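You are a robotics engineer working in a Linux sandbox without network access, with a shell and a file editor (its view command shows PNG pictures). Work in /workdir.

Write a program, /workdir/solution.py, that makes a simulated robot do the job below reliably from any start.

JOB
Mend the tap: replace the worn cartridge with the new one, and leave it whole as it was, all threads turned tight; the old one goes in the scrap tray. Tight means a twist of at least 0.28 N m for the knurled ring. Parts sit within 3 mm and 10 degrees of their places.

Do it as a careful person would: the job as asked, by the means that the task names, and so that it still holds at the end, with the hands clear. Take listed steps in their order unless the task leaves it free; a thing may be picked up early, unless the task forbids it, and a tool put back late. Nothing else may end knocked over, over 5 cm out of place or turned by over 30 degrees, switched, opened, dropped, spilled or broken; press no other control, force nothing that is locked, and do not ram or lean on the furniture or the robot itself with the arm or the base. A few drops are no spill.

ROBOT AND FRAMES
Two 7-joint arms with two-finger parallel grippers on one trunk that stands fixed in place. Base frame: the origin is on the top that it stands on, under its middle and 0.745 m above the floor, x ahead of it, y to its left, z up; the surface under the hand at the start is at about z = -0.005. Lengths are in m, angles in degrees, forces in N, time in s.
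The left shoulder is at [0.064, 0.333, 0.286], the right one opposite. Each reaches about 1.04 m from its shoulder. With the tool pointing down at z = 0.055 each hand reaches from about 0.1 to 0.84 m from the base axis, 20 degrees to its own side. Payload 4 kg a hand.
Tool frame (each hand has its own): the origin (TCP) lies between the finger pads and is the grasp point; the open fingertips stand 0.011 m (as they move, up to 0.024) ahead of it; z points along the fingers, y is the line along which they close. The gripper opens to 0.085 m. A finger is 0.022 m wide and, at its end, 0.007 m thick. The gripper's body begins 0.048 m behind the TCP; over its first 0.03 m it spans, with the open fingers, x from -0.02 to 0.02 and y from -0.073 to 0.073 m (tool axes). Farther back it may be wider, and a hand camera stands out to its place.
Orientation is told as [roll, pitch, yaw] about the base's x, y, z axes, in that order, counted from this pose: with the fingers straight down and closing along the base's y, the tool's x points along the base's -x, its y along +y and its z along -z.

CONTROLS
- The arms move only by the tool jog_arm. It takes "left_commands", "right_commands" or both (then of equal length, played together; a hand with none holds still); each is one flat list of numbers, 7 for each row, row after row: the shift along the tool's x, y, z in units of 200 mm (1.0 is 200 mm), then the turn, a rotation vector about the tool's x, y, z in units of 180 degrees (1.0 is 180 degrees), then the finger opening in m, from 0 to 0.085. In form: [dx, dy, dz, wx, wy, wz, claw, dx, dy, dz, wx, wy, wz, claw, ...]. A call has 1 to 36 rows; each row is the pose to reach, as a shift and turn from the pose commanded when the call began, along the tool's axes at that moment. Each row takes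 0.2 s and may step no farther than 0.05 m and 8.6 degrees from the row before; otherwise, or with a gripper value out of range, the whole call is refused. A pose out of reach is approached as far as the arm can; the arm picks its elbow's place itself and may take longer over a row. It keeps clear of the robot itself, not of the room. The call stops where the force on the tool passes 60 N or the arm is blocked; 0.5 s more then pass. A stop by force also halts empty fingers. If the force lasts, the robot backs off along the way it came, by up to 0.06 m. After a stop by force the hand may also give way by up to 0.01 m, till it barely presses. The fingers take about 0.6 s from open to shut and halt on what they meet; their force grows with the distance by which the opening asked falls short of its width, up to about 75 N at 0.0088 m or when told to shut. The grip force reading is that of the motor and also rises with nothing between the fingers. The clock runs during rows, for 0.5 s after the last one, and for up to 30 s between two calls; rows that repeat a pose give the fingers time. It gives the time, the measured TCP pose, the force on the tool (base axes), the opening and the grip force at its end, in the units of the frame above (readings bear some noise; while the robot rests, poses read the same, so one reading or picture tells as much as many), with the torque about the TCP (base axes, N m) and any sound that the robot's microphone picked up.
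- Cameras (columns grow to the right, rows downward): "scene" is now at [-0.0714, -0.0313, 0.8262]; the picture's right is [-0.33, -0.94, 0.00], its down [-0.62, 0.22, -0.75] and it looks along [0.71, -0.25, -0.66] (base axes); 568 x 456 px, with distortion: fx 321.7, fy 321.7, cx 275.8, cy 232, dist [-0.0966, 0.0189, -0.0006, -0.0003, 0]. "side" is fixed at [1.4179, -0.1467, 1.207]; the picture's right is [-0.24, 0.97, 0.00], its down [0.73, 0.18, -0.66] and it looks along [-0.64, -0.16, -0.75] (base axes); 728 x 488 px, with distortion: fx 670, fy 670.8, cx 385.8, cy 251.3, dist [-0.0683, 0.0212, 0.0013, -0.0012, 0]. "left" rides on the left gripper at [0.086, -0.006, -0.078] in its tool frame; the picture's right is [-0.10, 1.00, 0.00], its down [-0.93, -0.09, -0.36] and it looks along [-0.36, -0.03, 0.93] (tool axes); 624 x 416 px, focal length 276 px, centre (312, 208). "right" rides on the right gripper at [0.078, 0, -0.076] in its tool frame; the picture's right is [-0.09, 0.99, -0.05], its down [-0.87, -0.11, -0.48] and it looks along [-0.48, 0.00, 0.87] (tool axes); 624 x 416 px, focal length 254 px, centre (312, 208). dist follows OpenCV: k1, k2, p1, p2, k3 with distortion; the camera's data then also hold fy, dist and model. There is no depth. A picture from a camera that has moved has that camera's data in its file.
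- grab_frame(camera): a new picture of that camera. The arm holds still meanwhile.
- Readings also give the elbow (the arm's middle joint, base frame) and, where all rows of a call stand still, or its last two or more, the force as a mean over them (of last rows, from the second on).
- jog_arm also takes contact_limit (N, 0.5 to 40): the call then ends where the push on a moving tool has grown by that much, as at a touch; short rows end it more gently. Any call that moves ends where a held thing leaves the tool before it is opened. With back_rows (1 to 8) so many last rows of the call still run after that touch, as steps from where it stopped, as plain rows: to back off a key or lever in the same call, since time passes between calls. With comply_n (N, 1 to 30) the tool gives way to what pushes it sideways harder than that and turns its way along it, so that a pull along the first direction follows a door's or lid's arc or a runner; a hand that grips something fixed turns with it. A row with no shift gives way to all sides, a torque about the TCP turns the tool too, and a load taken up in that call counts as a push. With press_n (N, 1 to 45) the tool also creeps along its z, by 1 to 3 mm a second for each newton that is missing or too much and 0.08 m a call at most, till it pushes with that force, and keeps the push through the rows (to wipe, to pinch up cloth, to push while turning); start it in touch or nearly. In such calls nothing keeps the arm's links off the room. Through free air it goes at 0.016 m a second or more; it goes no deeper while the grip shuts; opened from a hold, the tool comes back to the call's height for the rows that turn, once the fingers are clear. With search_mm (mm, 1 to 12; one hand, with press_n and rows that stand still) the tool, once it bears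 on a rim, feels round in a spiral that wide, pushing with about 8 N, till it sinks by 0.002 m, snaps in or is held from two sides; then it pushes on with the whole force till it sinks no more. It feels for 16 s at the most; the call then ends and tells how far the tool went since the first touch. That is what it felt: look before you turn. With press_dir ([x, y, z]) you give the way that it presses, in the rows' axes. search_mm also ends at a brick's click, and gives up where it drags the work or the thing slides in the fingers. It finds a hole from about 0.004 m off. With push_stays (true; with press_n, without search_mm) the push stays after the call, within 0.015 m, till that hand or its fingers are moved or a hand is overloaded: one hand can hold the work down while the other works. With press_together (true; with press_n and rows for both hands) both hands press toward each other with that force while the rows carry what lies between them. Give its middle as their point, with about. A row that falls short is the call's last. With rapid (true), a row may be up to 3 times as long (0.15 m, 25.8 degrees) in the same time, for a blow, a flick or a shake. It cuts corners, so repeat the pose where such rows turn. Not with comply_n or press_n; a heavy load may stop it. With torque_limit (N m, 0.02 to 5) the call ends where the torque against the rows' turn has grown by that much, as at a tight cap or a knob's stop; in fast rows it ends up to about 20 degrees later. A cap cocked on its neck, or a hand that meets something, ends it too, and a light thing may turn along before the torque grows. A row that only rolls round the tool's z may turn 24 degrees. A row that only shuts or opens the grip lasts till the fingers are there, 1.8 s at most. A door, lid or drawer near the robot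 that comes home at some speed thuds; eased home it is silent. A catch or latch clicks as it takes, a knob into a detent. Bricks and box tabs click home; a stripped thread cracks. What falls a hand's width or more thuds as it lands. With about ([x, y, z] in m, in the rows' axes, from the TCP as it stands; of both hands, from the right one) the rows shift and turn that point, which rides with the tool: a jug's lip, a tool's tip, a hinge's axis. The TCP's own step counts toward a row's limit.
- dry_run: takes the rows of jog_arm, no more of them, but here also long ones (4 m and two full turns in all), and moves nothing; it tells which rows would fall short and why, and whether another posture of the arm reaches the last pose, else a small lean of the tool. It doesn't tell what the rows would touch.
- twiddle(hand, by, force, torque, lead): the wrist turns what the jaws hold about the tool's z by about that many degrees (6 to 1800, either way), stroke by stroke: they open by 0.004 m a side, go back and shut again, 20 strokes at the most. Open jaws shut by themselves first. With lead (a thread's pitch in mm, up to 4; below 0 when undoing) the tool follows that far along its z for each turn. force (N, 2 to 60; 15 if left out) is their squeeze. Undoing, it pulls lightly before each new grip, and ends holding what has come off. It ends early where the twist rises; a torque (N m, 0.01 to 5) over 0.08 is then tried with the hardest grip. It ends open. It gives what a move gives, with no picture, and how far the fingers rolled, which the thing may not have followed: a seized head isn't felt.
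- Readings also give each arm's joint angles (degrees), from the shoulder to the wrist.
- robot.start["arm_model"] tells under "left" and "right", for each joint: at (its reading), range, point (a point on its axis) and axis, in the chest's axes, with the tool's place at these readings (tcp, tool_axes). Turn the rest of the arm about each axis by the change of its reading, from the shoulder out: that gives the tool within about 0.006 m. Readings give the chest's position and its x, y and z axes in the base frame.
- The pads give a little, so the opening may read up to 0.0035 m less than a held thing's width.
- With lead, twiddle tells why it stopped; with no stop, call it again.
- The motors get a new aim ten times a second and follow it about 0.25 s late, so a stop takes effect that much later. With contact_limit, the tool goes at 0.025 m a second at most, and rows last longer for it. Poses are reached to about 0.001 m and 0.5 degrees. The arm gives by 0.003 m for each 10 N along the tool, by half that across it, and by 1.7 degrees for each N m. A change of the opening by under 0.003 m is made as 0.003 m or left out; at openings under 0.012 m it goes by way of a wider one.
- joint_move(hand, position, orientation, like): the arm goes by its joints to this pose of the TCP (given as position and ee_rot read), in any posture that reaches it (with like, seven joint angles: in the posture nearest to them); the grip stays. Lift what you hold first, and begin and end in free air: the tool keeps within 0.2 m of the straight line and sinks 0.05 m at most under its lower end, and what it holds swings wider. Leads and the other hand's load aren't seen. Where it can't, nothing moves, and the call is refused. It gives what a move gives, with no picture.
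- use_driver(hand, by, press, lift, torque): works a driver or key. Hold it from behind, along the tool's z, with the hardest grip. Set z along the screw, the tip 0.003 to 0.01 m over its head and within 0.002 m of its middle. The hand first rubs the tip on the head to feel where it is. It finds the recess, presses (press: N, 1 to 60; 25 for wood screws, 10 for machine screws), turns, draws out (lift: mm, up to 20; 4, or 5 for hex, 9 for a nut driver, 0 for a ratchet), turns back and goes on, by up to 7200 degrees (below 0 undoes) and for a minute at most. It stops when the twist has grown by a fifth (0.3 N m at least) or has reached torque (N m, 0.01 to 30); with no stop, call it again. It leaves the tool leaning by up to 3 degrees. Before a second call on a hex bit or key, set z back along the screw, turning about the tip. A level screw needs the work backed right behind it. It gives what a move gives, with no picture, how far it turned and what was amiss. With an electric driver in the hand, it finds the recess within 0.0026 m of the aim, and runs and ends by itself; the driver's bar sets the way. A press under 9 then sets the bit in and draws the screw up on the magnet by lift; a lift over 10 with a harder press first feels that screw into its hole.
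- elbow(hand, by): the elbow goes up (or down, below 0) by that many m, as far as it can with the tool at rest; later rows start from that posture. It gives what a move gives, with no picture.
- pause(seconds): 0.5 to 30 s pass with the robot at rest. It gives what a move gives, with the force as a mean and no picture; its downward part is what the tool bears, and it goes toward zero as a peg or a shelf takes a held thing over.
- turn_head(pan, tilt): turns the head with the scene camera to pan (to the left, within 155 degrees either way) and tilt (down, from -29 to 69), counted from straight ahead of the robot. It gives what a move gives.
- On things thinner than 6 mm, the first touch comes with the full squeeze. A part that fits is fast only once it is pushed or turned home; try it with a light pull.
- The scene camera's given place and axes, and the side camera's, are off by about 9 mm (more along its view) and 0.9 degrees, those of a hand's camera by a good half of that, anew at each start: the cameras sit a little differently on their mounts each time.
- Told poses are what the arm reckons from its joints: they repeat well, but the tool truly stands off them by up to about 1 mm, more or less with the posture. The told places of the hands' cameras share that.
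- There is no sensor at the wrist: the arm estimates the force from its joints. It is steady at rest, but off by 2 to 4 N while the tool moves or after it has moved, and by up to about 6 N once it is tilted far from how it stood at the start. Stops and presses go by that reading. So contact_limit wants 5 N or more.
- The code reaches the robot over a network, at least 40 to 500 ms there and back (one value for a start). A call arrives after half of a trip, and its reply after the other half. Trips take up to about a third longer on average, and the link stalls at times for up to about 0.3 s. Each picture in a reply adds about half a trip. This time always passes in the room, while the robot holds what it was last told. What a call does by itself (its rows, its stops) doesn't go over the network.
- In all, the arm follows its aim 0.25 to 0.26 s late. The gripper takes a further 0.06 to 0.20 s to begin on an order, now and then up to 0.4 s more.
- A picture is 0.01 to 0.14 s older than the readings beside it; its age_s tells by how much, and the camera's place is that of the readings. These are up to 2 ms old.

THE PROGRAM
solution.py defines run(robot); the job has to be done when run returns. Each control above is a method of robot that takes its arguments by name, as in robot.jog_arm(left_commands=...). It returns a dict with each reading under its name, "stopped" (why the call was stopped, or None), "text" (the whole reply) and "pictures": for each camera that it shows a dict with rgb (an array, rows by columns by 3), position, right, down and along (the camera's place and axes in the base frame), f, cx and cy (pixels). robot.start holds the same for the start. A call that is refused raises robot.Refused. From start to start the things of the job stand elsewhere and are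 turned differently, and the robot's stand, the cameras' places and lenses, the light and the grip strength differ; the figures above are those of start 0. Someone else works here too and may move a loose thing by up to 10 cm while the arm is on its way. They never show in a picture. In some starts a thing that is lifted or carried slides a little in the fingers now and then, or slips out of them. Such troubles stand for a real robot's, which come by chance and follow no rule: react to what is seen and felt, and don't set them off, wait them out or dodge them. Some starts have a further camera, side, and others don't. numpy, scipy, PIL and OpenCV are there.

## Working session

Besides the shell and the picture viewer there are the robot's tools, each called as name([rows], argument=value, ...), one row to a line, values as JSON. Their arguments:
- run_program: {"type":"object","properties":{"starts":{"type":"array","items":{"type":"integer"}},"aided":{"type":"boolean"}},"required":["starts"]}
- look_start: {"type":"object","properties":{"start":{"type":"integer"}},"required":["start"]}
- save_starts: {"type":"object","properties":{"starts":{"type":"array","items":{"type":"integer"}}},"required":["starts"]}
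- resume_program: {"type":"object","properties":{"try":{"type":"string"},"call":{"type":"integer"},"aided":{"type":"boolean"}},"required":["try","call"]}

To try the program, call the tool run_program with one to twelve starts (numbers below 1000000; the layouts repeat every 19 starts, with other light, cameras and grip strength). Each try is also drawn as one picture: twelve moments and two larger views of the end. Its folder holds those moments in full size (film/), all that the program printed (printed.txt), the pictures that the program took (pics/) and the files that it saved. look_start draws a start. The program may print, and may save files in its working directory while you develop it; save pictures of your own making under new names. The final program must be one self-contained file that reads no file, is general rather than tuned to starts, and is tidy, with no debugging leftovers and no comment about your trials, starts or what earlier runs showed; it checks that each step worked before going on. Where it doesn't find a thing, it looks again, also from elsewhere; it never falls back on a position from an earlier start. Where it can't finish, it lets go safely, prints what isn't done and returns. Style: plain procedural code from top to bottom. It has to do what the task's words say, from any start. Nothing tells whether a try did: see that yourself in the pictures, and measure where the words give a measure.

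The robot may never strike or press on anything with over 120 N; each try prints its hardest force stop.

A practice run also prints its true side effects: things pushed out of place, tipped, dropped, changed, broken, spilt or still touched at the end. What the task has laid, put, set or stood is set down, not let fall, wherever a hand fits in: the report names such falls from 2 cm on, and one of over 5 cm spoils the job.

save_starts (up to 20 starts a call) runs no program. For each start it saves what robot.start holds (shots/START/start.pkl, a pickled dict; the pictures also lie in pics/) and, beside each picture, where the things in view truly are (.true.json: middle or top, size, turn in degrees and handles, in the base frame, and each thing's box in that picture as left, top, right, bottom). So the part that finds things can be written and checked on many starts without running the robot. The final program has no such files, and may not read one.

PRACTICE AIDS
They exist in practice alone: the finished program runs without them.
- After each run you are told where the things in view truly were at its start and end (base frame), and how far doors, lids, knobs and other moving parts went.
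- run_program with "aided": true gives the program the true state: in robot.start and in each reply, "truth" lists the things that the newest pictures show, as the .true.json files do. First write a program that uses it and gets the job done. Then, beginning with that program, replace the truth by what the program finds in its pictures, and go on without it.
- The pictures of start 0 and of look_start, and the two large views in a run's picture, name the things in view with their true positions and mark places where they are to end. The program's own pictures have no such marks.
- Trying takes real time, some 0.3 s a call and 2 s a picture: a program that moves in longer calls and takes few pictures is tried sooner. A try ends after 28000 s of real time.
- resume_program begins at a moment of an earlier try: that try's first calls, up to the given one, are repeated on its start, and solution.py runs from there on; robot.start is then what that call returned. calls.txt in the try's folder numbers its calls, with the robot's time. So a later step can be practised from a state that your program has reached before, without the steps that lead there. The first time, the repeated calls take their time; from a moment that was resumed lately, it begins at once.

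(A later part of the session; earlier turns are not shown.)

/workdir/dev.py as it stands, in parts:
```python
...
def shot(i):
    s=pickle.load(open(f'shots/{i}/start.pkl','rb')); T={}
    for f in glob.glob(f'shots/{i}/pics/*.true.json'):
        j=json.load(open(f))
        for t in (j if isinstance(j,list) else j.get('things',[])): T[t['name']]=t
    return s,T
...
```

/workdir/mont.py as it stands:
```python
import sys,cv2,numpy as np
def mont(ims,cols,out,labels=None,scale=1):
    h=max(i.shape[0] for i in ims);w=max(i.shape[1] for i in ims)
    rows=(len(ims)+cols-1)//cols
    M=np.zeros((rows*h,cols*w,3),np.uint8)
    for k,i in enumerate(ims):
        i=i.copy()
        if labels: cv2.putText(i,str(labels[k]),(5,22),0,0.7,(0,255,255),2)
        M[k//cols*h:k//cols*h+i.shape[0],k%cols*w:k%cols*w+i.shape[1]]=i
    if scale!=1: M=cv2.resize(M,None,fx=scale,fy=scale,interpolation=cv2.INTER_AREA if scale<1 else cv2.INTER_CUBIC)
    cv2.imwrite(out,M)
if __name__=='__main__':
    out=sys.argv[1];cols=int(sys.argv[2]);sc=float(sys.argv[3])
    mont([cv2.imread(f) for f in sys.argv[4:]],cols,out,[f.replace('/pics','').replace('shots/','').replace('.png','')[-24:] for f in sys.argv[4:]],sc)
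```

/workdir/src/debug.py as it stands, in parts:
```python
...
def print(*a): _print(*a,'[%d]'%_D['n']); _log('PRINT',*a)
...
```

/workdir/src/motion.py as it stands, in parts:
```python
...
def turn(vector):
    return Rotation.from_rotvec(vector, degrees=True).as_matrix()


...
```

```bash
cd /workdir && cat src/seeing0.py src/seeing1.py src/seeing2.py src/seeing3.py
```

```text
# ---------------------------------------------------------------- pictures

def make_view(picture, fix=np.zeros(6)):
    """A picture with its camera; fix corrects the camera's told place (mm) and turn, in its own axes."""
    told = np.array([picture["right"], picture["down"], picture["along"]], float).T
    view = SimpleNamespace(rgb=np.array(picture["rgb"], np.float32), told=told,
                           told_place=np.array(picture["position"], float),
                           focal=np.array([picture["f"], picture.get("fy", picture["f"])]),
                           centre=np.array([picture["cx"], picture["cy"]]) - 0.5, dist=picture.get("dist"))
    view.clear = np.ones(view.rgb.shape[:2], np.float32)
    return refit(view, fix)


def refit(view, fix):
    view.place, view.frame = view.told_place + view.told @ fix[:3] / 1000, view.told @ turn(fix[3:])
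    return view


def project(view, points):
    local = (np.asarray(points) - view.place) @ view.frame
    flat = local[..., :2] / np.maximum(local[..., 2:], 1e-4)
    if view.dist is not None:
        square = np.minimum((flat ** 2).sum(-1, keepdims=True), 2.0)
        flat = flat * (1 + view.dist[0] * square + view.dist[1] * square ** 2)
    return np.clip(flat * view.focal + view.centre, -9000, 9000)


def unproject(view, pixels, z):
    """Where the rays through these pixels of a hand's camera meet the level z."""
    flat = (np.asarray(pixels, float) - view.centre) / view.focal
    rays = np.concatenate([flat, np.ones_like(flat[..., :1])], -1) @ view.frame.T
    return view.place + rays * (z - view.place[2]) / rays[..., 2:]


def sample(image, pixels):
    """The image's values at these pixels; 0 outside it."""
    listed = np.asarray(pixels, np.float32).reshape(-1, 2)
    padded = np.pad(listed, ((0, -len(listed) % 512), (0, 0))).reshape(-1, 512, 2)
    values = cv2.remap(image, padded, None, cv2.INTER_LINEAR)
    return values.reshape(-1, *image.shape[2:])[:len(listed)].reshape(*np.shape(pixels)[:-1], *image.shape[2:])


def tints(rgb):
    """Brightness, redness and blueness on a log scale, so that shade and a colour cast only shift them."""
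    r, g, b = np.moveaxis(np.log(rgb + 8), -1, 0)
    return np.stack([g, r - (g + b) / 2, b - g], -1)


def blur(image, sigma):
    return cv2.GaussianBlur(image, (0, 0), sigma)


def clear_of(view, hulls, margin):
    """Which pixels are still clear once these convex groups of points, and a margin round them, are hidden."""
    clear = view.clear.copy()
    for points in hulls:
        outline = cv2.convexHull(np.int32(project(view, points).round()))
        cv2.fillConvexPoly(clear, outline, 0)
        cv2.polylines(clear, [outline], True, 0, 2 * margin + 1)
    return clear


# ---------------------------------------------------------------- finding the tap

def search_slab(view, middle, half, floor, yaws):
    """The best place for a pale slab on an even, cooler ground: its score, the column's place and the spout's way."""
    cell, best = 0.005, (-np.inf, None, None)
    image = np.dstack([tints(blur(view.rgb, 0.8)), view.clear])
    square = grid([0, 0], half + 0.12, cell, 0) * 1000
    long, wide = round((SLAB_FRONT - SLAB_BACK) / 2000 / cell), round(SLAB_SIDE / 1000 / cell)
    probes = [(np.array([a * long, b * wide * 0.6]), np.array([a, 0])) for a in (-1, 1) for b in (-1, 1)]
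    probes += [(np.array([a * long * 0.55, b * wide]), np.array([0, b])) for a in (-1, 0, 1) for b in (-1, 1)]
    for yaw in yaws:
        points = placed(square, middle, floor + SLAB_TOP / 1000, yaw, 1.0)
        top = sample(image, project(view, points))
        strips = [cv2.blur(top, (2, 8)), cv2.blur(top, (8, 2))]
        steps, around = [], []
        for point, normal in probes:
            inner, outer, beyond = (np.roll(strips[abs(normal[1])], -np.int32(point + k * normal), (1, 0))
                                    for k in (-1.5, 2, 6))
            seen = (inner[..., 3] > 0.99) & (beyond[..., 3] > 0.99)
            paler, warmer = inner[..., :2].sum(-1) - outer[..., :2].sum(-1), inner[..., 1] - beyond[..., 1]
            steps.append(seen * np.clip(np.minimum(paler / 0.3, np.minimum(warmer, 0.65 - warmer) / 0.15), -1, 1)
                         + 0.1 * seen * np.clip(paler, -1, 1))
            around.append(beyond[..., 1:3])
        uneven = np.abs(around - np.median(around, 0)).sum(-1)
        score = np.mean(steps, 0) - 3 * np.minimum(uneven, 0.15).mean(0)
        spot = np.unravel_index(score.argmax(), score.shape)
        if score[spot] > best[0]:
            best = score[spot], points[spot][:2] - (SLAB_FRONT + SLAB_BACK) / 2000 * heading(yaw), yaw
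    return best


def slab_outline():
    """Points along the slab's upper edges, each with its outward normal, in mm."""
    along, across = np.linspace(SLAB_BACK + 7, SLAB_FRONT - 7, 30), np.linspace(7 - SLAB_SIDE, SLAB_SIDE - 7, 34)
    rows = [(u, side * SLAB_SIDE, SLAB_TOP, 0, side, 0) for side in (-1, 1) for u in along]
    rows += [(u, v, SLAB_TOP, side, 0, 0) for side, u in ((-1, SLAB_BACK), (1, SLAB_FRONT)) for v in across]
    return np.array(rows)[:, :3], np.array(rows)[:, 3:]


def tap_hulls(tap):
    """The column, the spout and the lever's handle."""
    column = np.vstack([circle(30, SLAB_TOP), circle(25, 165)])
    return [on_tap(tap, hull) for hull in (column, box((0, 140), (-14, 14), (70, 110)),
                                           box((0, 88), (-10, 10), (150, 165)))]


def slab_edges(view, tap, reach):
    """Where the slab's outline shows against the mat, within reach (mm) of where it is thought to be."""
    points, normals = slab_outline()
    offsets = np.arange(-reach - 4, reach + 4.01, 0.25)
    lines = on_tap(tap, points[:, None] + normals[:, None] * offsets[:, None])
    pixels = project(view, lines)
    usable = sample(clear_of(view, tap_hulls(tap), 2), pixels).min(1) > 0.99
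    usable &= ((view.place - on_tap(tap, points)) * (lines[:, -1] - lines[:, 0])).sum(1) < 0
    colours = sample(blur(view.rgb, 0.8), pixels)
    fall = -ndimage.gaussian_filter1d(colours[..., 0], 2, order=1)
    peak = fall[:, 16:-16].argmax(1) + 16
    rows = np.arange(len(points))
    step = tints(colours[rows, peak - 15]) - tints(colours[rows, peak + 15])
    usable &= (step[:, 0] + step[:, 1] > 0.12) & (step[:, 1] > 0.06)
    before, middle, after = (fall[rows, peak + k] for k in (-1, 0, 1))
    share = np.clip((after - before) / np.maximum(4 * middle - 2 * before - 2 * after, 1e-6), -1, 1)
    found = pixels[rows, peak] + (pixels[rows, peak + 1] - pixels[rows, peak]) * share[:, None]
    tangent = project(view, on_tap(tap, points + np.cross(normals, [0, 0, 1]))) - project(view, on_tap(tap, points))
    across = tangent[:, ::-1] * [1, -1] / np.linalg.norm(tangent, axis=1, keepdims=True)
    return points[usable], found[usable], across[usable]


def find_dots(view, near, z, scale, reach):
    """The pixels of the lever's red and blue dot, if they lie within reach of a place at height z."""
    points = grid(near, reach + 0.012, 0.0005, z)
    top = sample(view.rgb * view.clear[..., None], project(view, points))
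    spots = []
    for tint in (top[..., 0] - np.maximum(top[..., 1], top[..., 2]), top[..., 2] - top[..., 0]):
        peaks = blur(tint, 2.5) - blur(tint, 8)
        rows, columns = np.nonzero((peaks == ndimage.maximum_filter(peaks, 9)) & (peaks > 6))
        spots.append([(peaks[r, c], r, c, peaks) for r, c in zip(rows, columns)
                      if min(r, c) > 6 and max(r, c) < len(top) - 7])
    gap = np.linalg.norm(DOTS[0] - DOTS[1]) * scale / 0.5
    pairs = [(a, b) for a in spots[0] for b in spots[1] if abs(np.hypot(a[1] - b[1], a[2] - b[2]) / gap - 1) < 0.3]
    if not pairs:
        return None
    middles = []
    for height, r, c, peaks in max(pairs, key=lambda pair: pair[0][0] * pair[1][0]):
        weights = np.maximum(peaks[r - 6:r + 7, c - 6:c + 7] - height / 2, 0)[..., None]
        middles.append((points[r - 6:r + 7, c - 6:c + 7] * weights).sum((0, 1)) / weights.sum())
    return project(view, middles)


def changed(tap, change):
    """The tap moved by so many mm in x and y, degrees, mm in z and percent of its size."""
    return SimpleNamespace(place=tap.place + change[:2] / 1000, yaw=tap.yaw + change[2],
                           floor=tap.floor + change[3] / 1000, scale=tap.scale + change[4] / 100)


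def edge_errors(view, tap, edges):
    points, pixels, across = edges
    return ((project(view, on_tap(tap, points)) - pixels) * across).sum(1)


def calibrate(views, tap, fix, touches=()):
    """Fit the tap and the camera's fix to pictures of the whole tap and to touches (height in the model, z)."""
    dots = [find_dots(view, tap.place, level(tap, DOTS[0, 2]), tap.scale, 0.035) for view in views]

    def errors(x):
        guess, parts = changed(tap, x[:5]), [x[5:] / [4, 4, 6, 0.4, 0.4, 0.4]]
        for view, edges, pixels in zip(views, outlines, dots):
            refit(view, x[5:])
            parts.append(edge_errors(view, guess, edges))
            if pixels is not None:
                parts += [(project(view, on_tap(guess, DOTS)) - pixels).ravel()] * 6
        parts += [[(level(guess, height) - z) * 1000] * 12 for height, z in touches]
        return np.concatenate(parts + parts[:1] * 3)

    for reach in (22, 10, 4):
        outlines = [slab_edges(refit(view, fix), tap, reach) for view in views]
        found = least_squares(errors, np.r_[np.zeros(5), fix], loss="soft_l1" if reach > 4 else "cauchy")
        tap, fix = changed(tap, found.x[:5]), found.x[5:]
    agree = sum((abs(edge_errors(refit(view, fix), tap, edges)) < 1.2).sum() for view, edges in zip(views, outlines))
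    return tap, fix, agree / len(views)


def track_slab(view, tap, reaches=(9, 3)):
    """The tap as one picture shows it, or None if its slab is not near there."""
    for reach in reaches:
        edges = slab_edges(view, tap, reach)
        if len(edges[0]) < 25:
            return None
        found = least_squares(lambda x: np.r_[edge_errors(view, changed(tap, np.r_[x, 0, 0]), edges), x / 30],
                              np.zeros(3), loss="soft_l1", f_scale=0.5)
        tap = changed(tap, np.r_[found.x, 0, 0])
    agree, sides = abs(found.fun[:-3]) < 1.5, abs(edges[0][:, 1]) == SLAB_SIDE
    return tap if min((agree & sides).sum(), (agree & ~sides).sum()) >= 8 and agree.mean() > 0.6 else None


# ---------------------------------------------------------------- finding the loose things

# How the round parts look when they stand: a cue, its weight, and the circle (radius and height in mm) where it shows.
LOOKS = {
    "ring": [("edge", 0.25, 12.5, 17.7), ("edge", 0.25, 20.3, 17.7), ("brass", 0.5, 16.5, 17.5),
             ("brass", -0.3, 31, 8)],
    "dome": [("edge", 0.4, 13, 20), ("edge", 0.3, 18.2, 20), ("edge", 0.3, 24.4, 14), ("brass", -0.3, 20, 16),
             ("blue", -0.5, 15, 20), ("red", -0.5, 28, 5)],
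    "new cartridge": [("edge", 0.2, 17.4, 30), ("blue", 0.4, 16, 29), ("blue", 0.2, 16, 8), ("blue", 0.2, 10.5, 52),
                      ("blue", -0.3, 3, 72), ("blue", -0.2, 22, 20)],
}


def ramp(values, low, high):
    return np.clip((values - low) / (high - low), 0, 1)


def read_cues(view, mat):
    """Maps of colours and edges. Colours are judged against the mat's, at those of its points that are in view."""
    smooth = blur(view.rgb, 0.7)
    pixels = project(view, mat)
    seen = sample(view.clear, pixels) > 0.99
    ground = sample(smooth, pixels[seen]) if seen.sum() > 20 else smooth[view.clear > 0]
    light, red, blue = np.moveaxis(tints(smooth) - np.median(tints(ground), 0), -1, 0)
    slopes = cv2.Sobel(np.sqrt(smooth), -1, 1, 0) + 1j * cv2.Sobel(np.sqrt(smooth), -1, 0, 1)
    edge = (slopes ** 2).sum(-1) / ((abs(slopes) ** 2).sum(-1) + 12)
    view.cues = {"edge": np.dstack([edge.real, edge.imag]) * view.clear[..., None]}
    for name, cue in (("blue", ramp(blue / 2 - red, 0.3, 0.6)), ("red", ramp(red + blue / 2, 0.45, 0.7)),
                      ("brass", ramp(-blue, 0.15, 0.4) * ramp(red, 0.1, 0.25)),
                      ("mat", ramp(np.hypot(red, blue), 0.17, 0.1) * ramp(abs(light + 0.2), 0.8, 0.6))):
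        view.cues[name] = np.float32(cue * view.clear)
    return view


def edge_match(view, points, tangents):
    """How well the picture's edges follow a model's, point by point, from 0 to 1."""
    pixels = project(view, points)
    way = project(view, points + tangents) - pixels
    angle = 2 * np.arctan2(way[..., 1], way[..., 0])
    edge = sample(view.cues["edge"], pixels)
    return np.maximum(-edge[..., 0] * np.cos(angle) - edge[..., 1] * np.sin(angle), 0)


def find_round(view, name, near, reach, floor, scale):
    """The best place for a round part that stands at the height floor, and its score."""
    for half, cell, count in ((reach, 0.0015, 12), (0.003, 0.00025, 48)):
        places = grid(near, half, cell, floor)[:, :, None]
        score = 0
        for cue, weight, radius, height in LOOKS[name]:
            rim = circle(radius, height, count) * scale / 1000
            values = (edge_match(view, places + rim, np.cross(rim, [0, 0, 0.01])) if cue == "edge"
                      else sample(view.cues[cue], project(view, places + rim)))
            score = score + weight * values.mean(-1)
        score = blur(score, 0.0005 / cell)
        near = places.reshape(-1, 3)[score.argmax(), :2]
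    return near, score.max()


def find_rib(view, place, floor, scale):
    """The way that the cartridge's rib points, seen from straight above, or None. It is square to the stem."""
    yaws = np.arange(360.0)
    rib, beside = box((19.3, 20.3), (-2, 0, 2), [29]), box((18.5, 19.5), (-8, -6.5, 6.5, 8), [29])
    blue = [[sample(view.cues["blue"], project(view, placed(points, place, floor, yaw, scale))).mean()
             for yaw in yaws] for points in (rib, beside)]
    score = ndimage.gaussian_filter1d(np.subtract(*blue), 3, mode="wrap")
    top = blur(sample(view.rgb[..., 0], project(view, grid(place, 0.008, 0.00025, floor + 0.072 * scale))), 2)
    square = np.angle(((cv2.Scharr(top, -1, 1, 0) + 1j * cv2.Scharr(top, -1, 0, 1)) ** 4).sum(), deg=True) / 4
    off = wrap(square - yaws[score.argmax()], 90)
    return yaws[score.argmax()] + off if score.max() > 0.4 and abs(off) < 12 else None


def find_lever(view, near, reach, floor, scale):
    """The place of the lever's hub, the way of its handle, and a score."""
    z = floor + (DOTS[0, 2] - 138) * scale / 1000
    dots = find_dots(view, near, z, scale, reach + 0.008)
    if dots is None:
        return near, 0, 0
    red, blue = unproject(view, dots, z)[:, :2]
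    handle = np.array([(u, v, 17 + 0.11 * u) for u in np.linspace(26, 78, 12) for v in (-10, 10)])
    yaws = bearing(blue - red) - 90 + np.arange(-12, 12.1, 0.5)
    hubs = [(red + blue) / 2 - DOTS[0, 0] * scale / 1000 * heading(yaw) for yaw in yaws]
    score = [edge_match(view, placed(handle, hub, floor, yaw, scale), at(heading(yaw), 0) / 1000).mean()
             for hub, yaw in zip(hubs, yaws)]
    score = ndimage.gaussian_filter1d(score, 1.5)
    return hubs[score.argmax()], yaws[score.argmax()], score.max()


def find_tray(view, near, reach, floor):
    """The middle, sides and turn of the red tray, if all of it is in view."""
    cell = 0.002
    points = grid(near, reach + 0.08, cell, floor + 0.018)
    pixels = project(view, points)
    red = cv2.morphologyEx(np.uint8(sample(view.cues["red"], pixels) > 0.5), cv2.MORPH_CLOSE, np.ones((3, 3)))
    hidden = cv2.dilate(np.uint8(sample(view.clear, pixels) < 0.99), np.ones((5, 5)))
    trays = []
    for contour in cv2.findContours(red, cv2.RETR_EXTERNAL, cv2.CHAIN_APPROX_NONE)[0]:
        middle, sides, yaw = cv2.minAreaRect(contour)
        filled = cv2.contourArea(cv2.convexHull(contour)) / max(sides[0] * sides[1], 1)
        whole = hidden[contour[:, 0, 1], contour[:, 0, 0]].mean() < 0.12
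        if whole and filled > 0.8 and 0.06 < min(sides) * cell and max(sides) * cell < 0.17:
            trays.append(SimpleNamespace(place=points[0, 0, :2] + np.array(middle) * cell, yaw=yaw,
                                         sides=np.array(sides) * cell))
    return min(trays, key=lambda tray: apart(tray.place, near), default=None)


def around_slab(tap):
    points, normals = slab_outline()
    return on_tap(tap, np.vstack([(points + normals * gap) * [1, 1, 0] for gap in (25, 40)]))


def find_mat(views, tap):
    """Points of the oblong mat that any of these pictures shows bare, and how much room each has around it."""
    cell = 0.005
    square = grid([0, 0], 0.45, cell, 0) * 1000
    middle, size = on_tap(tap, [50, 0, 0]), (round(MAT[0] / cell), round(MAT[1] / cell))
    fits = []
    for yaw in tap.yaw + np.arange(-20, 21, 2):
        points = placed(square, middle, tap.floor, yaw, 1.0)
        votes = np.array([sample(np.dstack([view.cues["mat"], view.clear]), project(view, points)) for view in views])
        cover = cv2.blur((2 * votes[..., 0] - votes[..., 1]).sum(0) / np.maximum(votes[..., 1].sum(0), 1), size)
        cover[abs(square).max(-1) > 70] = -1
        inside = abs(square - square.reshape(-1, 3)[cover.argmax()])[..., :2] < np.multiply(MAT, 500)
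        fits.append((cover.max(), points, inside.all(-1) & (votes[..., 0].max(0) > 0.5)))
    _, points, bare = max(fits, key=lambda fit: fit[0])
    bare = ndimage.binary_opening(bare & ~over_slab(tap, points), iterations=2)
    return points[bare], ndimage.distance_transform_edt(bare)[bare] * cell
```

```bash
cd /workdir && cat src/seeing4.py src/debug.py e4.py; cat t15.py; ls -la tmp/t15.txt tmp/poses.pkl; ps aux | grep python | head; ls runs | tail -20
```

```text
# ---------------------------------------------------------------- finding a part that lies anyhow

def skin(name):
    """Points on a part's edges and round faces: each with the way its line runs and the normals on either side."""
    section, rows, none = np.array(PARTS[name].section, float), [], np.zeros(3)
    for first, second in zip(section, np.roll(section, -1, 0)):
        for point in circle(first[0], first[1], int(np.pi * first[0])) if first[0] else ():
            rows.append((point, np.cross([0, 0, 1 / first[0]], point), none, none))
        length = np.linalg.norm(second - first)
        out, up = (second - first) / length
        for angle in range(0, 360, 10) if up and first[0] else ():
            normals = [at(up * heading(angle + side), -out) for side in (-5, 5)]
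            rows += [(at(r * heading(angle), z), at(out * heading(angle), up), *normals)
                     for r, z in np.linspace(first, second, int(length / 2) + 2)[1:-1]]
    if name == "lever":
        rows += [(point, [1, 0, 0.11], none, none) for point in handle_points(range(22, 83, 3), (-10, 10), (-2, 2))]
        rows += [(point, [0, 1, 0], none, none) for point in handle_points([85.5], range(-6, 7, 3), (-2, 2))]
        rows += [(point, [1, 0, 0], none, none) for point in box((-3, -1, 1, 3), (-4.7, 4.7), [0])]
        rows += [(point, [0, 1, 0], none, none) for point in box((-4.7, 4.7), (-3, -1, 1, 3), [0])]
    return np.moveaxis(np.array(rows, np.float32), 1, 0)


@cache
def aspects(name):
    """The lines that a part shows from each of many sides: the sides, points on the lines, their ways and length."""
    points, ways, before, after = skin(name)
    solid = np.zeros((320, 120), np.uint8)
    cv2.fillPoly(solid, [np.int32(np.multiply(PARTS[name].section, 4))], 1)
    solid = cv2.erode(solid, np.ones((5, 5)))
    heights = np.linspace(-1, 1, 500)
    sides = np.array([at(np.sqrt(1 - z * z) * heading(137.5 * i), z) for i, z in enumerate(heights)])
    picks, lengths = [], []
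    for side in sides:
        lines = np.flatnonzero((before @ side) * (after @ side) <= 0)
        u, v, z = np.moveaxis(points[lines, None] + np.outer(np.geomspace(1.5, 90, 45), side), -1, 0)
        hidden = sample(solid, np.dstack([np.hypot(u, v), z]) * 4) > 0
        if name == "lever":
            hidden |= (abs(u - 43) < 42) & (abs(v) < 9.7) & (abs(z - 17 - 0.11 * u) < 2)
        lines = lines[~hidden.any(1)]
        crowded = cKDTree(np.cross(points[lines], side)).query_ball_point(np.cross(points[lines], side), 1.7)
        kept = np.zeros(len(lines), bool)
        for i, near in enumerate(crowded):
            kept[i] = not kept[near].any()
        lines = lines[kept]
        picks.append(lines[np.linspace(0, len(lines) - 1, 90).astype(int)])
        lengths.append(len(lines))
    return cKDTree(sides), (points - middle_of(name))[picks], ways[picks], lengths / np.mean(lengths)


def air_under(tap, name, middles, frames):
    """How far a part in each of these poses would have to sink to meet the slab or the mat."""
    body = middles[:, None] + (corners(name) - middle_of(name)) * tap.scale / 1000 @ np.swapaxes(frames, 1, 2)
    return (body[..., 2] - level(tap, SLAB_TOP * over_slab(tap, body))).min(1)


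def pose_scores(views, name, middles, frames, tap, stride=1):
    """How well a part's lines, in each of these poses, lie on the edges in the pictures."""
    sides, points, ways, lengths = aspects(name)
    to_base, total = np.swapaxes(frames, 1, 2) * tap.scale / 1000, 0
    for view in views:
        toward = np.einsum("ni,nij->nj", view.place - middles, frames)
        side = sides.query(toward / np.linalg.norm(toward, axis=1, keepdims=True))[1]
        lines = middles[:, None] + points[side, ::stride] @ to_base
        pixels = project(view, lines)
        way = (project(view, lines + ways[side, ::stride] @ to_base) - pixels) @ [1, 1j]
        way = (way / np.maximum(abs(way), 1e-9)) ** 2
        cosine, sine, chance = np.moveaxis(sample(view.edges, pixels), -1, 0)
        match = np.maximum(-cosine * way.real - sine * way.imag, 0) - chance
        lopsided = abs(((match - match.mean(1, keepdims=True)) * way).mean(1))
        total += (match.mean(1) - lopsided) * lengths[side] ** 0.25
    return total / len(views)


def softened(view, sigma):
    """A picture with its edges spread out, and with the match that a line gets by chance at each pixel."""
    edge = view.cues["edge"]
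    spread = blur(edge, sigma) * max(1, 0.8 * sigma)
    chance = (0.4 * blur(np.linalg.norm(spread, axis=-1), 20) + 0.1) * view.clear
    return SimpleNamespace(**vars(view), edges=np.dstack([spread, chance]))


def bustle(views, points):
    """How much the pictures show edges that run all ways around these points."""
    votes = 0
    for view in views:
        edge = view.cues["edge"]
        busy = blur(np.linalg.norm(edge, axis=-1), 10) - np.linalg.norm(blur(edge, 10), axis=-1)
        votes += sample(np.dstack([busy, blur(view.clear, 10)]), project(view, points))
    return blur(votes[..., 0] / np.maximum(votes[..., 1], 1), 1)


def likely_places(views, earlier, tap, mat):
    """Places on and near the mat where a thing seems to lie; first those where the earlier pictures show none."""
    points = grid(tap.place, 0.55, 0.004, level(tap, 15))
    points[over_slab(tap, points), 2] = level(tap, SLAB_TOP + 15)
    astray = np.where(over_slab(tap, points), 0, cKDTree(mat[:, :2]).query(points[..., :2])[0])
    now, nearness, places = bustle(views, points), ramp(astray, 0.25, 0.02), []
    for signs in [now - 1.2 * bustle(earlier, points)] * 3 + [now * ramp(astray, 0.06, 0.02)] * 3:
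        places.append(points.reshape(-1, 3)[(signs * nearness).argmax(), :2])
        nearness[apart(points, places[-1]) < 0.06] = 0
    return places


def find_pose(views, name, place, tap):
    """The pose at about this place in which a part fits the pictures best: a score, its middle and its axes."""
    luck, found = np.random.default_rng(0), []
    body = (corners(name) - middle_of(name)) * tap.scale / 1000
    stages = [(sigma, stride, kept, rounds, [softened(view, sigma) for view in views])
              for sigma, stride, kept, rounds in ((2.5, 3, 1000, 25), (1.3, 2, 300, 35), (0.5, 1, 30, 80))]
    rests = [(0, 0), (180, -3), (90, 8), (-90, 8)] if name == "lever" else [(0, 0), (180, 0), (90, 0)]
    for rest in rests + [None]:
        count = 15000 if rest else 60000
        tilts = np.tile(rest, (count, 1)) if rest else luck.uniform(-1, 1, (count, 2)) * [180, 50]
        frames = Rotation.from_euler("xyz", np.c_[tilts, luck.uniform(0, 360, count)], degrees=True).as_matrix()
        within = (luck.choice(body, count) + luck.choice(body, count)) / 2
        middles = at(place, 0) - np.einsum("nij,nj->ni", frames, within) + luck.normal(0, 0.008, (count, 3))
        middles[:, 2] -= air_under(tap, name, middles, frames)
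        freedom = [0.001, 0.001, 0.0015] + ([0, 0, 4] if rest else [4, 4, 4])
        for sigma, stride, kept, rounds, soft in stages:
            scores = pose_scores(soft, name, middles, frames, tap, stride)
            best = np.argsort(-scores)[:kept]
            middles, frames, scores = middles[best], frames[best], scores[best]
            for _ in range(rounds):
                steps = luck.normal(0, sigma, (kept, 6)) * luck.uniform(0.2, 1.6, (kept, 1)) ** 2 * freedom
                tried = middles + steps[:, :3], turn(steps[:, 3:]) @ frames
                gained = pose_scores(soft, name, *tried, tap, stride)
                better = gained > scores
                middles[better], frames[better], scores[better] = tried[0][better], tried[1][better], gained[better]
        found.append((scores.max() * (1 if rest else 0.85), middles[scores.argmax()], frames[scores.argmax()]))
    return max(found, key=lambda fit: fit[0])

# ---- development only
import time, pickle, json, sys
_T0=time.time(); _D={'n':0,'pics':0}
class _Spy:
    def __init__(s,robot,limit=1100,secs=3300):
        s._r=robot; s.start=robot.start; s.Refused=robot.Refused; s._limit=limit; s._secs=secs; s._log=open('log.txt','w'); s.truth=robot.start.get('truth'); s.last=robot.start; s.heard=[]
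    def __getattr__(s,name):
        f=getattr(s._r,name)
        def g(**kw):
            if _D['n']-_D.get('n0',0)>s._limit or time.time()-_T0>s._secs: raise SystemExit('budget')
            r=f(**kw)
            if name!='dry_run': _D['n']+=1
            if r.get('heard'): s.heard.append(str(r['heard']))
            fr=sys._getframe(1); names=[]
            while fr and len(names)<6:
                if fr.f_code.co_name not in('ask','jog','stand','shift','try_step','_w','<module>','run','_run_code','_run_module_as_main','<listcomp>'): names.append(fr.f_code.co_name)
                fr=fr.f_back
            who='<'.join(names[:3])
            if name=='grab_frame':
                cam=kw['camera']; pic=dict(r['pictures'][cam]); pic['truth']=r.get('truth'); pic['read']={k:v for k,v in s.last.items() if k not in('pictures','text','truth')}; pic['cam']=cam; pic['who']=who; J=_D.get('job'); pic['state']=J and {k:getattr(J,k,None) for k in('tap','fix','loose','felt_offset')}
                pickle.dump(pic,open('p%03d.pkl'%_D['n'],'wb')); line='%d pic %s %s'%(_D['n'],cam,who)
            elif name=='dry_run': line='dry '+r['text'][:200]
            else:
                s.last=r
                h=kw.get('hand') or ('left' if 'left_commands' in kw else 'right')
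                ex={k:v for k,v in r.items() if not k.startswith(('left_','right_','chest','head','stopped')) and 'joints allow' not in k and k not in('pictures','text','truth','clock','arm_model')}
                line=' '.join(map(str,[_D['n'],who,'t',r['clock'],[round(1000*x,1) for x in r[h+'_position']],r[h+'_ee_rot'],'F',r[h+'_contact_force'],'T',r[h+'_torque'],'w',round(1000*r[h+'_gripper_width'],1),(r['stopped'] or '')[:60]+('(M)' if 'now the measured one' in r['text'] else ''),ex or ''])).replace(', ',' ')
                line+=' |q '+' '.join('%.0f'%x for x in r[h+'_joint angles'])
                if r.get('truth'): line+=' |'+' '.join('%s:%s/%.0f/%s'%(t['name'].split()[1 if t['name'].startswith('tap') else 0][:4],','.join('%.0f'%(1000*x) for x in t['centre']),t['yaw'],t['tilt']) for t in r['truth'] if 'centre' in t and 'leaf' not in t['name'] and 'board' not in t['name'])
            s._log.write(line+'\n'); s._log.flush()
            return r
        return g

def _log(*a):
    _D['spy']._log.write('## '+' '.join(map(str,a)).replace('\n',' ')+'\n'); _D['spy']._log.flush()
def _wrap(name,show):
    f=globals()[name]
    def _w(*a,**k):
        r=f(*a,**k); _log(name,show(a,r)); return r
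    globals()[name]=_w
np.set_printoptions(precision=4,suppress=True,linewidth=200)
_wrap('spot',lambda a,r:(a[2],r)); _wrap('find_round',lambda a,r:(a[1],r)); _wrap('find_lever',lambda a,r:r); _wrap('calibrate',lambda a,r:r); _wrap('track_slab',lambda a,r:r); _wrap('search_slab',lambda a,r:r)
_wrap('sound',lambda a,r:'off %.1f'%(1000*(r-a[2]))); _wrap('free_place',lambda a,r:(a[1],r)); _wrap('grip_yaws',lambda a,r:(a[1],r)); _wrap('feel_column',lambda a,r:a[0].felt_offset)
_try=try_step
def try_step(job,title,*a):
    _D['job']=job; _log('STAGE',title,_D['n'],' '.join(_D['spy'].heard)); _D['spy'].heard.clear()
    st={k:v for k,v in vars(job).items() if k not in('arm','helper')}; st['hand']=job.arm.hand; st['n']=_D['n']; st['opening']=job.arm.opening; st['model']={h.hand:h.model for h in(job.arm,job.helper)}
    pickle.dump(st,open('state%d.pkl'%[s[0] for s in STEPS].index(title),'wb'))
    return _try(job,title,*a)
_print=print
def print(*a): _print(*a,'[%d]'%_D['n']); _log('PRINT',*a)
_run=run
def run(robot):
    import traceback
    _D['spy']=robot=_Spy(robot)
    try:
        if '_RESUME' in globals():
            st=pickle.loads(_RESUME[1]); _D['n']=_D['n0']=st.pop('n'); robot.start=dict(robot.start,arm_model=st.pop('model')); job=SimpleNamespace(**st)
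            job.arm=make_arm(robot,st['hand']); job.helper=make_arm(robot,'left' if st['hand']=='right' else 'right'); job.arm.opening=st['opening']
            for step in STEPS[_RESUME[0]:_RESUME[2]]:
                if not try_step(job,*step): print('gave up'); break
        else: _run(robot)
    except (Exception,SystemExit): print('CRASH',traceback.format_exc()[-700:])
    _log('END',' '.join(robot.heard),'real %.0f'%(time.time()-_T0))

def _true(job,name):
    r=job.arm.robot.grab_frame(camera='scene')
    key={'lever':'tap lever','dome':'chrome dome'}.get(name,name)
    for t in (r.get('truth') or [])+_D.get('seen',[]):
        if key in t['name'] and 'centre' in t: return t
def _drop(job,name):
    import random
    arm=job.arm; rng=random.Random(int(job.tap.scale*1e6)+len(name)+ord(name[0]))
    if name=='new cartridge': fetch(job,name)
    elif not take_off(job,name): return
    to=free_place(job,name) if name!='new cartridge' else job.tap.place
    rise(job); s=rng.choice([rng.uniform(0.05,0.3),rng.uniform(0.1,1)]); p,f=arm.aim; w=rng.uniform(-60,60)
    n=max(2,int(s*8)); rows=[]
    for i in range(1,n+3):
        k=s*i/(n+2); rows+=[*(f.T@at(to-p[:2],0)*k/0.2),0,0,w*k/180,0 if i<n else arm.held+0.006]
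    arm.opening=arm.held+0.006; arm.held=None; job.loose.pop(name,None)
    ask(arm,'jog_arm',**{arm.hand+'_commands':[float(x) for x in rows]}); arm.aim=pose(arm); arm.opening=WIDE
    _log('DROP',name); _D['seen']=[]
    for v in (-170,0,170):
        look_down_on(job,on_tap(job.tap,[120,v,0]),0.36); stand(arm); _D['seen']=(arm.reply.get('truth') or [])+_D['seen']
    key={'lever':'tap lever','dome':'chrome dome'}.get(name,name)
    t=next((t for t in _D['seen'] if key in t['name'] and 'centre' in t),None)
    if t is None: print(name,'gone'); return
    c=np.array(t['centre']); l=(c-at(job.tap.place,job.tap.floor))@turn([0,0,job.tap.yaw])*1000
    print(name,l.round(),t['tilt']); _log('FINE',name)
    o=outward(arm,c)
    for d in (0.13*heading(o+90),0.1*heading(o),0.13*heading(o-90),np.zeros(2)): look_down_on(job,c[:2]+d)
STEPS[1:]=[('drop '+n,_drop,n) for n in('lever','dome','ring','worn cartridge','new cartridge')]
from dev import *
from multiprocessing import Pool
cv2.setNumThreads(1)
C=pickle.load(open('tmp/drops.pkl','rb'))
NM={'tap lever':'lever','chrome dome':'dome','knurled ring':'ring','worn cartridge':'worn cartridge','new cartridge':'new cartridge'}
LV=pickle.load(open('tmp/lv.pkl','rb')) if os.path.exists('tmp/lv.pkl') else {}
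def prep(c):
    st=pickle.load(open(c['run']+'/state1.pkl','rb')); s=c['fine'][0]['state']; tap=s['tap']
    t=c['T']['mixer tap']; tap.yaw=t['yaw']-90; tap.place=np.array(t['centre'][:2])-0.0352*tap.scale*heading(tap.yaw)
    def mk(p):
        v=hv(p,s['fix']); hulls=tap_hulls(tap)[:2]
        for k,n in NM.items():
            if k in c['T'] and n!=c['name'] and n!='lever': hulls.append(np.array(c['T'][k]['centre'])+circle(0.024,0.008))
        if c['name']!='lever':
            t=c['T']['tap lever']; hulls.append(LV[c['run']][0]+circle(0.021,0.008)); hulls.append(LV[c['run']][0]+(handle_points((20,85),(-10,10),(-2,2))-middle_of('lever'))@LV[c['run']][1].T/1000)
        tr=st['loose']['tray']; hulls.append(placed(box(*[(-x*500,x*500) for x in tr.sides],(0,22)),tr.place,tap.floor,tr.yaw,1))
        v.clear=clear_of(v,hulls,2); return read_cues(v,st['mat'])
    c['early']=[read_cues(hv(p,s['fix']),st['mat']) for p in pics(c['run'])[:3]]
    for v in c['early']: v.clear=clear_of(v,tap_hulls(st['tap']),2); read_cues(v,st['mat'])
    return tap,st['mat'],[mk(p) for p in c['coarse']],[mk(p) for p in c['fine']]
def err(c,tap,m,f):
    cen=m+f@([32.5,0,2.5] if c['name']=='lever' else [0,0,0])*tap.scale/1000
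    return (cen-c['t']['centre'])*1000, np.degrees(np.arccos(np.clip(f[2,2],-1,1)))
def one(i):
    c=C[i]; n=c['name']; tap,mat,V,W=prep(c); t0=time.time()
    B=np.array(likely_places(V,c['early'],tap,mat)); d=apart(B,c['t']['centre']); ok=np.flatnonzero(d<(0.05 if n=='lever' else 0.035)); rank=ok[0] if len(ok) else -1
    s,m,f=find_pose(V+W,n,B[[k for k in np.argsort(d) if d[k]>0.08][0]],tap); e,t=err(c,tap,m,f); t1=time.time()
    s2,m2,f2=find_pose(V+W,n,B[rank] if rank>=0 else np.array(c['t']['centre'][:2]),tap); e2,t2=err(c,tap,m2,f2); DEV=0
    v=W[-1]; q=project(v,c['t']['centre']); r=50 if n=='lever' else 40; q=np.clip(q,0,[623,415]); k=100/r
    im=cv2.resize(cv2.getRectSubPix(bgr(v.rgb),(2*r,2*r),tuple(map(float,q))),(200,200),interpolation=cv2.INTER_CUBIC)
    sd,pts,_,_=aspects(n); tw=(v.place-m2)@f2; 
    for x in project(v,m2+pts[sd.query(tw/np.linalg.norm(tw))[1]]@f2.T*tap.scale/1000): cv2.circle(im,tuple(map(int,(x-q)*k+100)),1,(0,255,0),-1)
    return '%2d %-5s t%3d rank %2d | %.2f e%3.0f t%3.0f | %.2f %s t%3.0f | %.0fs %.0fs %s'%(i,n[:5],c['t']['tilt'],rank,s,np.linalg.norm(e),t,s2,np.round(e2).astype(int),t2,t1-t0,time.time()-t1,np.round(DEV,2)),im,(m2,f2)
if __name__=='__main__':
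    I=[int(a) for a in sys.argv[1:]] or sorted((i for i,c in enumerate(C) if c['t']['centre'][2]<0.1),key=lambda i:C[i]['name'])
    for n in PARTS: aspects(n)
    R=Pool(2).map(one,I,1); print('\n'.join(r[0] for r in R)); mont([r[1] for r in R],9,'tmp/m.png',I,1)
    LV.update({C[i]['run']:r[2] for i,r in zip(I,R) if C[i]['name']=='lever'}); pickle.dump(LV,open('tmp/lv.pkl','wb')); pickle.dump({i:r[2] for i,r in zip(I,R)},open('tmp/poses.pkl','wb'))
-rw-r--r-- 1 agent agent 8998 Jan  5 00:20 tmp/poses.pkl
-rw-r--r-- 1 agent agent    0 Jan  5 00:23 tmp/t15.txt
agent     6069  0.0  0.0   4320  2668 ?        S    00:26   0:00 grep python
025_start26
025_start27
025_start28
025_start30
025_start31
025_start38
026_start0
027_start0
028_start40
028_start41
028_start43
028_start45
028_start48
028_start50
028_start51
028_start52
028_start53
028_start54
028_start55
028_start56
```

```bash
cd /workdir && cat t18.py e3.py dev.py; cat sm.py; cat tmp/t15.txt
```

```text
from dev import *
R={}
for d in sorted(glob.glob('runs/024*')+glob.glob('runs/025*')+glob.glob('runs/028*')):
    if not os.path.exists(d+'/state1.pkl'): continue
    st=pickle.load(open(d+'/state1.pkl','rb'))
    for p in pics(d):
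        if 'still_there' not in p['who']: continue
        s=p['state']; tap=s['tap']; v=hv(p,s['fix']); n,th=min(((n,t) for n,t in s['loose'].items() if n!='tray'),key=lambda a:apart(a[1].place,v.tool))
        v.clear=clear_of(v,tap_hulls(tap)[:2],2); read_cues(v,st['mat'])
        g=grid(th.place,0.03,0.001,level(tap,PARTS[n].height/2)).reshape(-1,3); sc=pose_scores([softened(v,1.3)],n,g,np.tile(turn([0,0,th.yaw or 0]),(len(g),1,1)),tap,1)
        dd=apart(g,th.place); T=p['T'][{'lever':'tap lever','dome':'chrome dome','ring':'knurled ring'}.get(n,n)]; c=np.array(T['centre'][:2])-(n=='lever')*0.0325*tap.scale*heading(T['yaw']-90)
        R.setdefault(n,[]).append('%s:%.2f/%.2f(%.0f,%.0f)'%(d[14:],sc[dd<0.004].max(),sc[dd>0.01].max(),1000*apart(th.place,c),1000*apart(g[sc.argmax()],c)))
for n in R: print(n,' '.join(R[n]))

def run(robot):
    arms=[make_arm(robot,h) for h in('left','right')]
    for a in arms[::-1]: swing(a,40*a.side)
    mid=np.array([0.48,0,0.45])
    for theta,yaws in ((180,(180,90)),(90,(180,90)),(90,(-90,180)),(135,(-90,180)),(180,(90,180))):
        goal=[]
        for a,yaw in zip(arms,yaws):
            ax=tool_axes(yaw,lean_toward(-90*a.side,theta/2)); tcp=mid-ax[:,2]*0.013; goal.append((tcp,ax))
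            a.opening=0.05
            try: ask(a,'joint_move',hand=a.hand,position=(tcp-0.09*ax[:,2]).tolist(),orientation=Rotation.from_matrix(ax@FINGERS_DOWN).as_euler('xyz',degrees=True).tolist(),like=[0,20,0,55,0,105,0])
            except Trouble as e: print(e); continue
            a.aim=pose(a); print(theta,a.hand,np.round(a.reply[a.hand+'_joint angles']),a.reply[a.hand+'_elbow'],a.reply['stopped'])
        for a,g in zip(arms,goal):
            s=jog(a,[between(a.aim,g,s) for s in np.linspace(0,1,7)[1:]]); print(' in',s,np.round(miss(a,g),1),a.reply[a.hand+'_contact_force'],[l for l in a.reply['text'].split('\n') if 'reach' in l or 'itself' in l])
        robot.grab_frame(camera='scene')
        for a,g in zip(arms,goal):
            jog(a,[between(a.aim,(g[0]-0.09*g[1][:,2],g[1]),s) for s in np.linspace(0,1,4)[1:]])
import glob,pickle,json,os,sys,time
import numpy as np,cv2
from mont import mont
np.set_printoptions(precision=2,suppress=True,linewidth=170)
for f in ['src/motion.py']+sorted(glob.glob('src/seeing*.py')): exec(compile(open(f).read(),f,'exec'))
def shot(i):
    s=pickle.load(open(f'shots/{i}/start.pkl','rb')); T={}
    for f in glob.glob(f'shots/{i}/pics/*.true.json'):
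        j=json.load(open(f))
        for t in (j if isinstance(j,list) else j.get('things',[])): T[t['name']]=t
    return s,T
def pics(d):
    o=[]
    for f in sorted(glob.glob(d+'/p[0-9]*.pkl')):
        p=pickle.load(open(f,'rb')); p['n']=int(f.split('/p')[-1][:-4]); p['T']={t['name']:t for t in p.get('truth') or [] if 'centre' in t or t['name'] not in [u['name'] for u in p['truth'] if 'centre' in u]}; o.append(p)
    return o
def bgr(a): return np.ascontiguousarray(np.clip(a,0,255).astype(np.uint8)[:,:,::-1])
RUNS=sorted(glob.glob('runs/021*'))
def hv(p,fix=np.zeros(6)):
    r=p['read']; h=p['cam']; v=make_view(p,fix)
    v.tool=np.array(r[h+'_position']); v.axes=Rotation.from_euler('xyz',r[h+'_ee_rot'],degrees=True).as_matrix()@FINGERS_DOWN
    v.clear=clear_of(v,[v.tool+h_@v.axes.T for h_ in hand_hulls(r[h+'_gripper_width'])],12); return v
def true_tap(P,p=None):
    T=P[1]['T']; m=T['new cartridge']['foot_top_z'][0] if 'new cartridge' in T else P[0]['T']['new cartridge']['foot_top_z'][0]; s=(T['tap lever']['foot_top_z'][1]-m)/0.1665
    s=np.mean([T['mixer tap']['size'][1]/0.170,T['mixer tap']['size'][0]/0.2,s])
    if p is None: return SimpleNamespace(place=np.array(T['chrome dome']['centre'][:2]),floor=m,yaw=T['chrome dome']['yaw']-90,scale=s)
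    t=p['T'].get('mixer tap',T['mixer tap']); a=t['yaw']-90
    return SimpleNamespace(place=np.array(t['centre'][:2])-0.0352*s*heading(a),floor=m,yaw=a,scale=s)
CAL=pickle.load(open('tmp/cal.pkl','rb')) if os.path.exists('tmp/cal.pkl') else {}
def true_tray(P): return [t for p in P for t in p['truth'] or [] if 'tray' in t['name'] and 'top' in t][0]
# one-line-per-run summary of logs
import sys,glob,re
for d in sorted(glob.glob('runs/'+sys.argv[1]+'*'),key=lambda d:int(d.split('start')[1])):
    L=open(d+'/log.txt').read().split('\n'); g=lambda k:[l[4+len(k):] for l in L if l.startswith('## '+k)]
    st=''; helped=[]; srch=[]; q3=0
    for l in L:
        if l.startswith('## STAGE'): st=re.search(r'(lever|dome|ring|worn|new|tap)',l).group(1)
        if ' touch_down<hold_tap_down' in l and st not in helped: helped.append(st)
        if re.match(r'\d+ fit_on',l) and 'first touch' in l: srch.append(st)
    print(d[14:],'snd',' '.join(x[4:] for x in g('sound')),'| felt',re.sub(r'\s+',' ',' '.join(g('feel_column'))).replace('0.00','.'),'| help',*helped,'| search',*srch,'| elb',sum(' raise_elbow' in l for l in L),'tight',sum(' roll<tighten' in l for l in L),'|',' '.join(g('END'))[-9:])
```

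```bash
cd /workdir && timeout 500 python3 t18.py 2>&1 | cut -c1-900; cat tmp/t15.txt
```

```text
new cartridge 10:0.22/0.03(3,3) 10:0.33/0.03(2,2) 20:0.25/0.04(2,2) 20:0.29/0.03(1,1) 22:0.17/0.04(1,1) 23:0.15/0.04(0,0) 24:0.24/0.01(1,1) 25:0.29/0.03(1,1) 26:0.20/0.02(1,1) 27:0.17/0.02(2,2) 27:0.23/-0.00(1,1) 28:0.24/0.02(1,1) 30:0.22/0.03(1,1) 31:0.22/-0.00(1,2) 31:0.22/-0.00(1,2) 31:0.24/-0.00(1,2) 31:0.23/0.00(1,1) 40:0.13/-0.02(1,1) 41:0.12/0.05(2,2) 43:0.22/-0.00(1,1) 45:0.22/0.01(2,1) 48:0.20/-0.02(2,2) 48:0.26/0.02(2,2) 52:0.26/0.01(2,2) 53:0.31/0.05(2,2) 54:0.22/0.04(1,1) 55:0.16/-0.03(1,1) 56:0.26/0.02(1,1)
ring 10:0.43/0.02(1,1) 20:0.43/0.02(1,1) 22:0.41/0.01(0,0) 23:0.45/0.04(0,0) 24:0.42/0.02(1,1) 25:0.44/0.03(1,1) 26:0.48/0.00(1,1) 27:0.41/0.03(2,2) 28:0.43/0.03(1,2) 30:0.39/0.01(0,0)
dome 10:0.19/0.01(2,2) 20:-0.13/-0.01(60,29) 20:0.21/0.03(0,1) 22:0.18/0.02(1,0) 23:0.24/0.05(0,0) 24:0.17/0.03(0,0) 25:0.17/-0.02(1,1) 26:0.12/-0.01(1,1) 27:0.18/0.06(1,1) 28:0.25/-0.01(1,2) 30:0.21/0.01(0,1)
lever 10:-0.07/0.02(1,24) 10:-0.08/0.01(1,40) 10:-0.08/0.06(2,24) 10:-0.08/0.03(1,23) 20:0.21/-0.01(1,1) 22:0.22/0.01(1,2) 23:0.15/-0.00(0,2) 24:0.15/-0.04(1,1) 25:0.15/-0.03(2,1) 26:0.12/0.01(1,2) 27:0.14/-0.02(1,1) 28:0.29/0.02(0,1) 30:0.17/0.00(0,1)
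worn cartridge 7:0.06/0.09(86,83) 7:0.07/0.08(87,83) 7:0.07/0.09(87,83)
```

```bash
cd /workdir && cat > t19.py <<'E'
from dev import *
for i in sorted(map(int,os.listdir('shots'))):
    s,T=shot(i); L=[t for n,t in T.items() if 'leaf' in n]
    if 'chrome dome' not in T or not L: print(i,'-'); continue
    d=T['chrome dome']; t=L[0]; l=(np.array(t.get('centre',t.get('top')))-d['centre'])@turn([0,0,d['yaw']-90])
    print(i,(l[:2]*1000).round(),t.get('foot_top_z'),t['size'],round(t['yaw']-d['yaw']),'tap',np.round(d['centre'][:2],2),round(d['yaw']-90))
E
python3 t19.py | head -24; cat tmp/t15.txt
```

```text
0 [-293.   57.] [-0.005, 0.267] [0.43, 0.197, 0.272] 10 tap [ 0.61 -0.4 ] -44
1 [-329.   -9.] [-0.009, 0.27] [0.441, 0.202, 0.278] -5 tap [ 0.6  -0.33] -46
2 [-251.  125.] [-0.001, 0.244] [0.388, 0.178, 0.245] -9 tap [ 0.42 -0.02] 10
3 [-233.   67.] [-0.003, 0.258] [0.414, 0.19, 0.262] -7 tap [ 0.4 -0.3] -49
4 [-335.   34.] [-0.004, 0.279] [0.449, 0.206, 0.284] 16 tap [ 0.56 -0.3 ] -45
5 [-301.   99.] [-0.01, 0.265] [0.434, 0.199, 0.274] -10 tap [ 0.51 -0.11] -12
6 [-315.   94.] [-0.003, 0.254] [0.407, 0.186, 0.257] 17 tap [ 0.41 -0.36] -45
7 [-240. -110.] [0.0, 0.257] [0.407, 0.187, 0.257] 7 tap [0.4  0.24] 33
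8 [-269.   71.] [0.0, 0.262] [0.415, 0.19, 0.262] 3 tap [ 0.45 -0.08] -10
9 [-277.  -48.] [-0.008, 0.256] [0.417, 0.191, 0.264] 21 tap [ 0.42 -0.25] -49
10 [-275.  -21.] [-0.007, 0.241] [0.393, 0.18, 0.248] 9 tap [ 0.5 -0.1] -20
11 [-261.  169.] [-0.007, 0.264] [0.429, 0.197, 0.271] -4 tap [ 0.35 -0.41] -44
12 [-296.   12.] [0.0, 0.273] [0.432, 0.198, 0.273] 3 tap [0.54 0.03] 4
13 [-289.   82.] [-0.001, 0.248] [0.393, 0.18, 0.249] 9 tap [ 0.45 -0.25] -33
14 [-287.   -7.] [-0.005, 0.263] [0.423, 0.194, 0.267] 4 tap [ 0.5  -0.11] -20
15 [-280.  173.] [-0.002, 0.25] [0.398, 0.183, 0.252] -12 tap [ 0.46 -0.25] -27
16 [-288.  -72.] [-0.006, 0.268] [0.433, 0.199, 0.274] -2 tap [0.44 0.25] 27
17 [-285.  -83.] [-0.004, 0.252] [0.405, 0.186, 0.256] -1 tap [ 0.55 -0.09] -22
18 [-247.  -37.] [-0.003, 0.28] [0.447, 0.205, 0.283] -9 tap [0.41 0.29] 58
```

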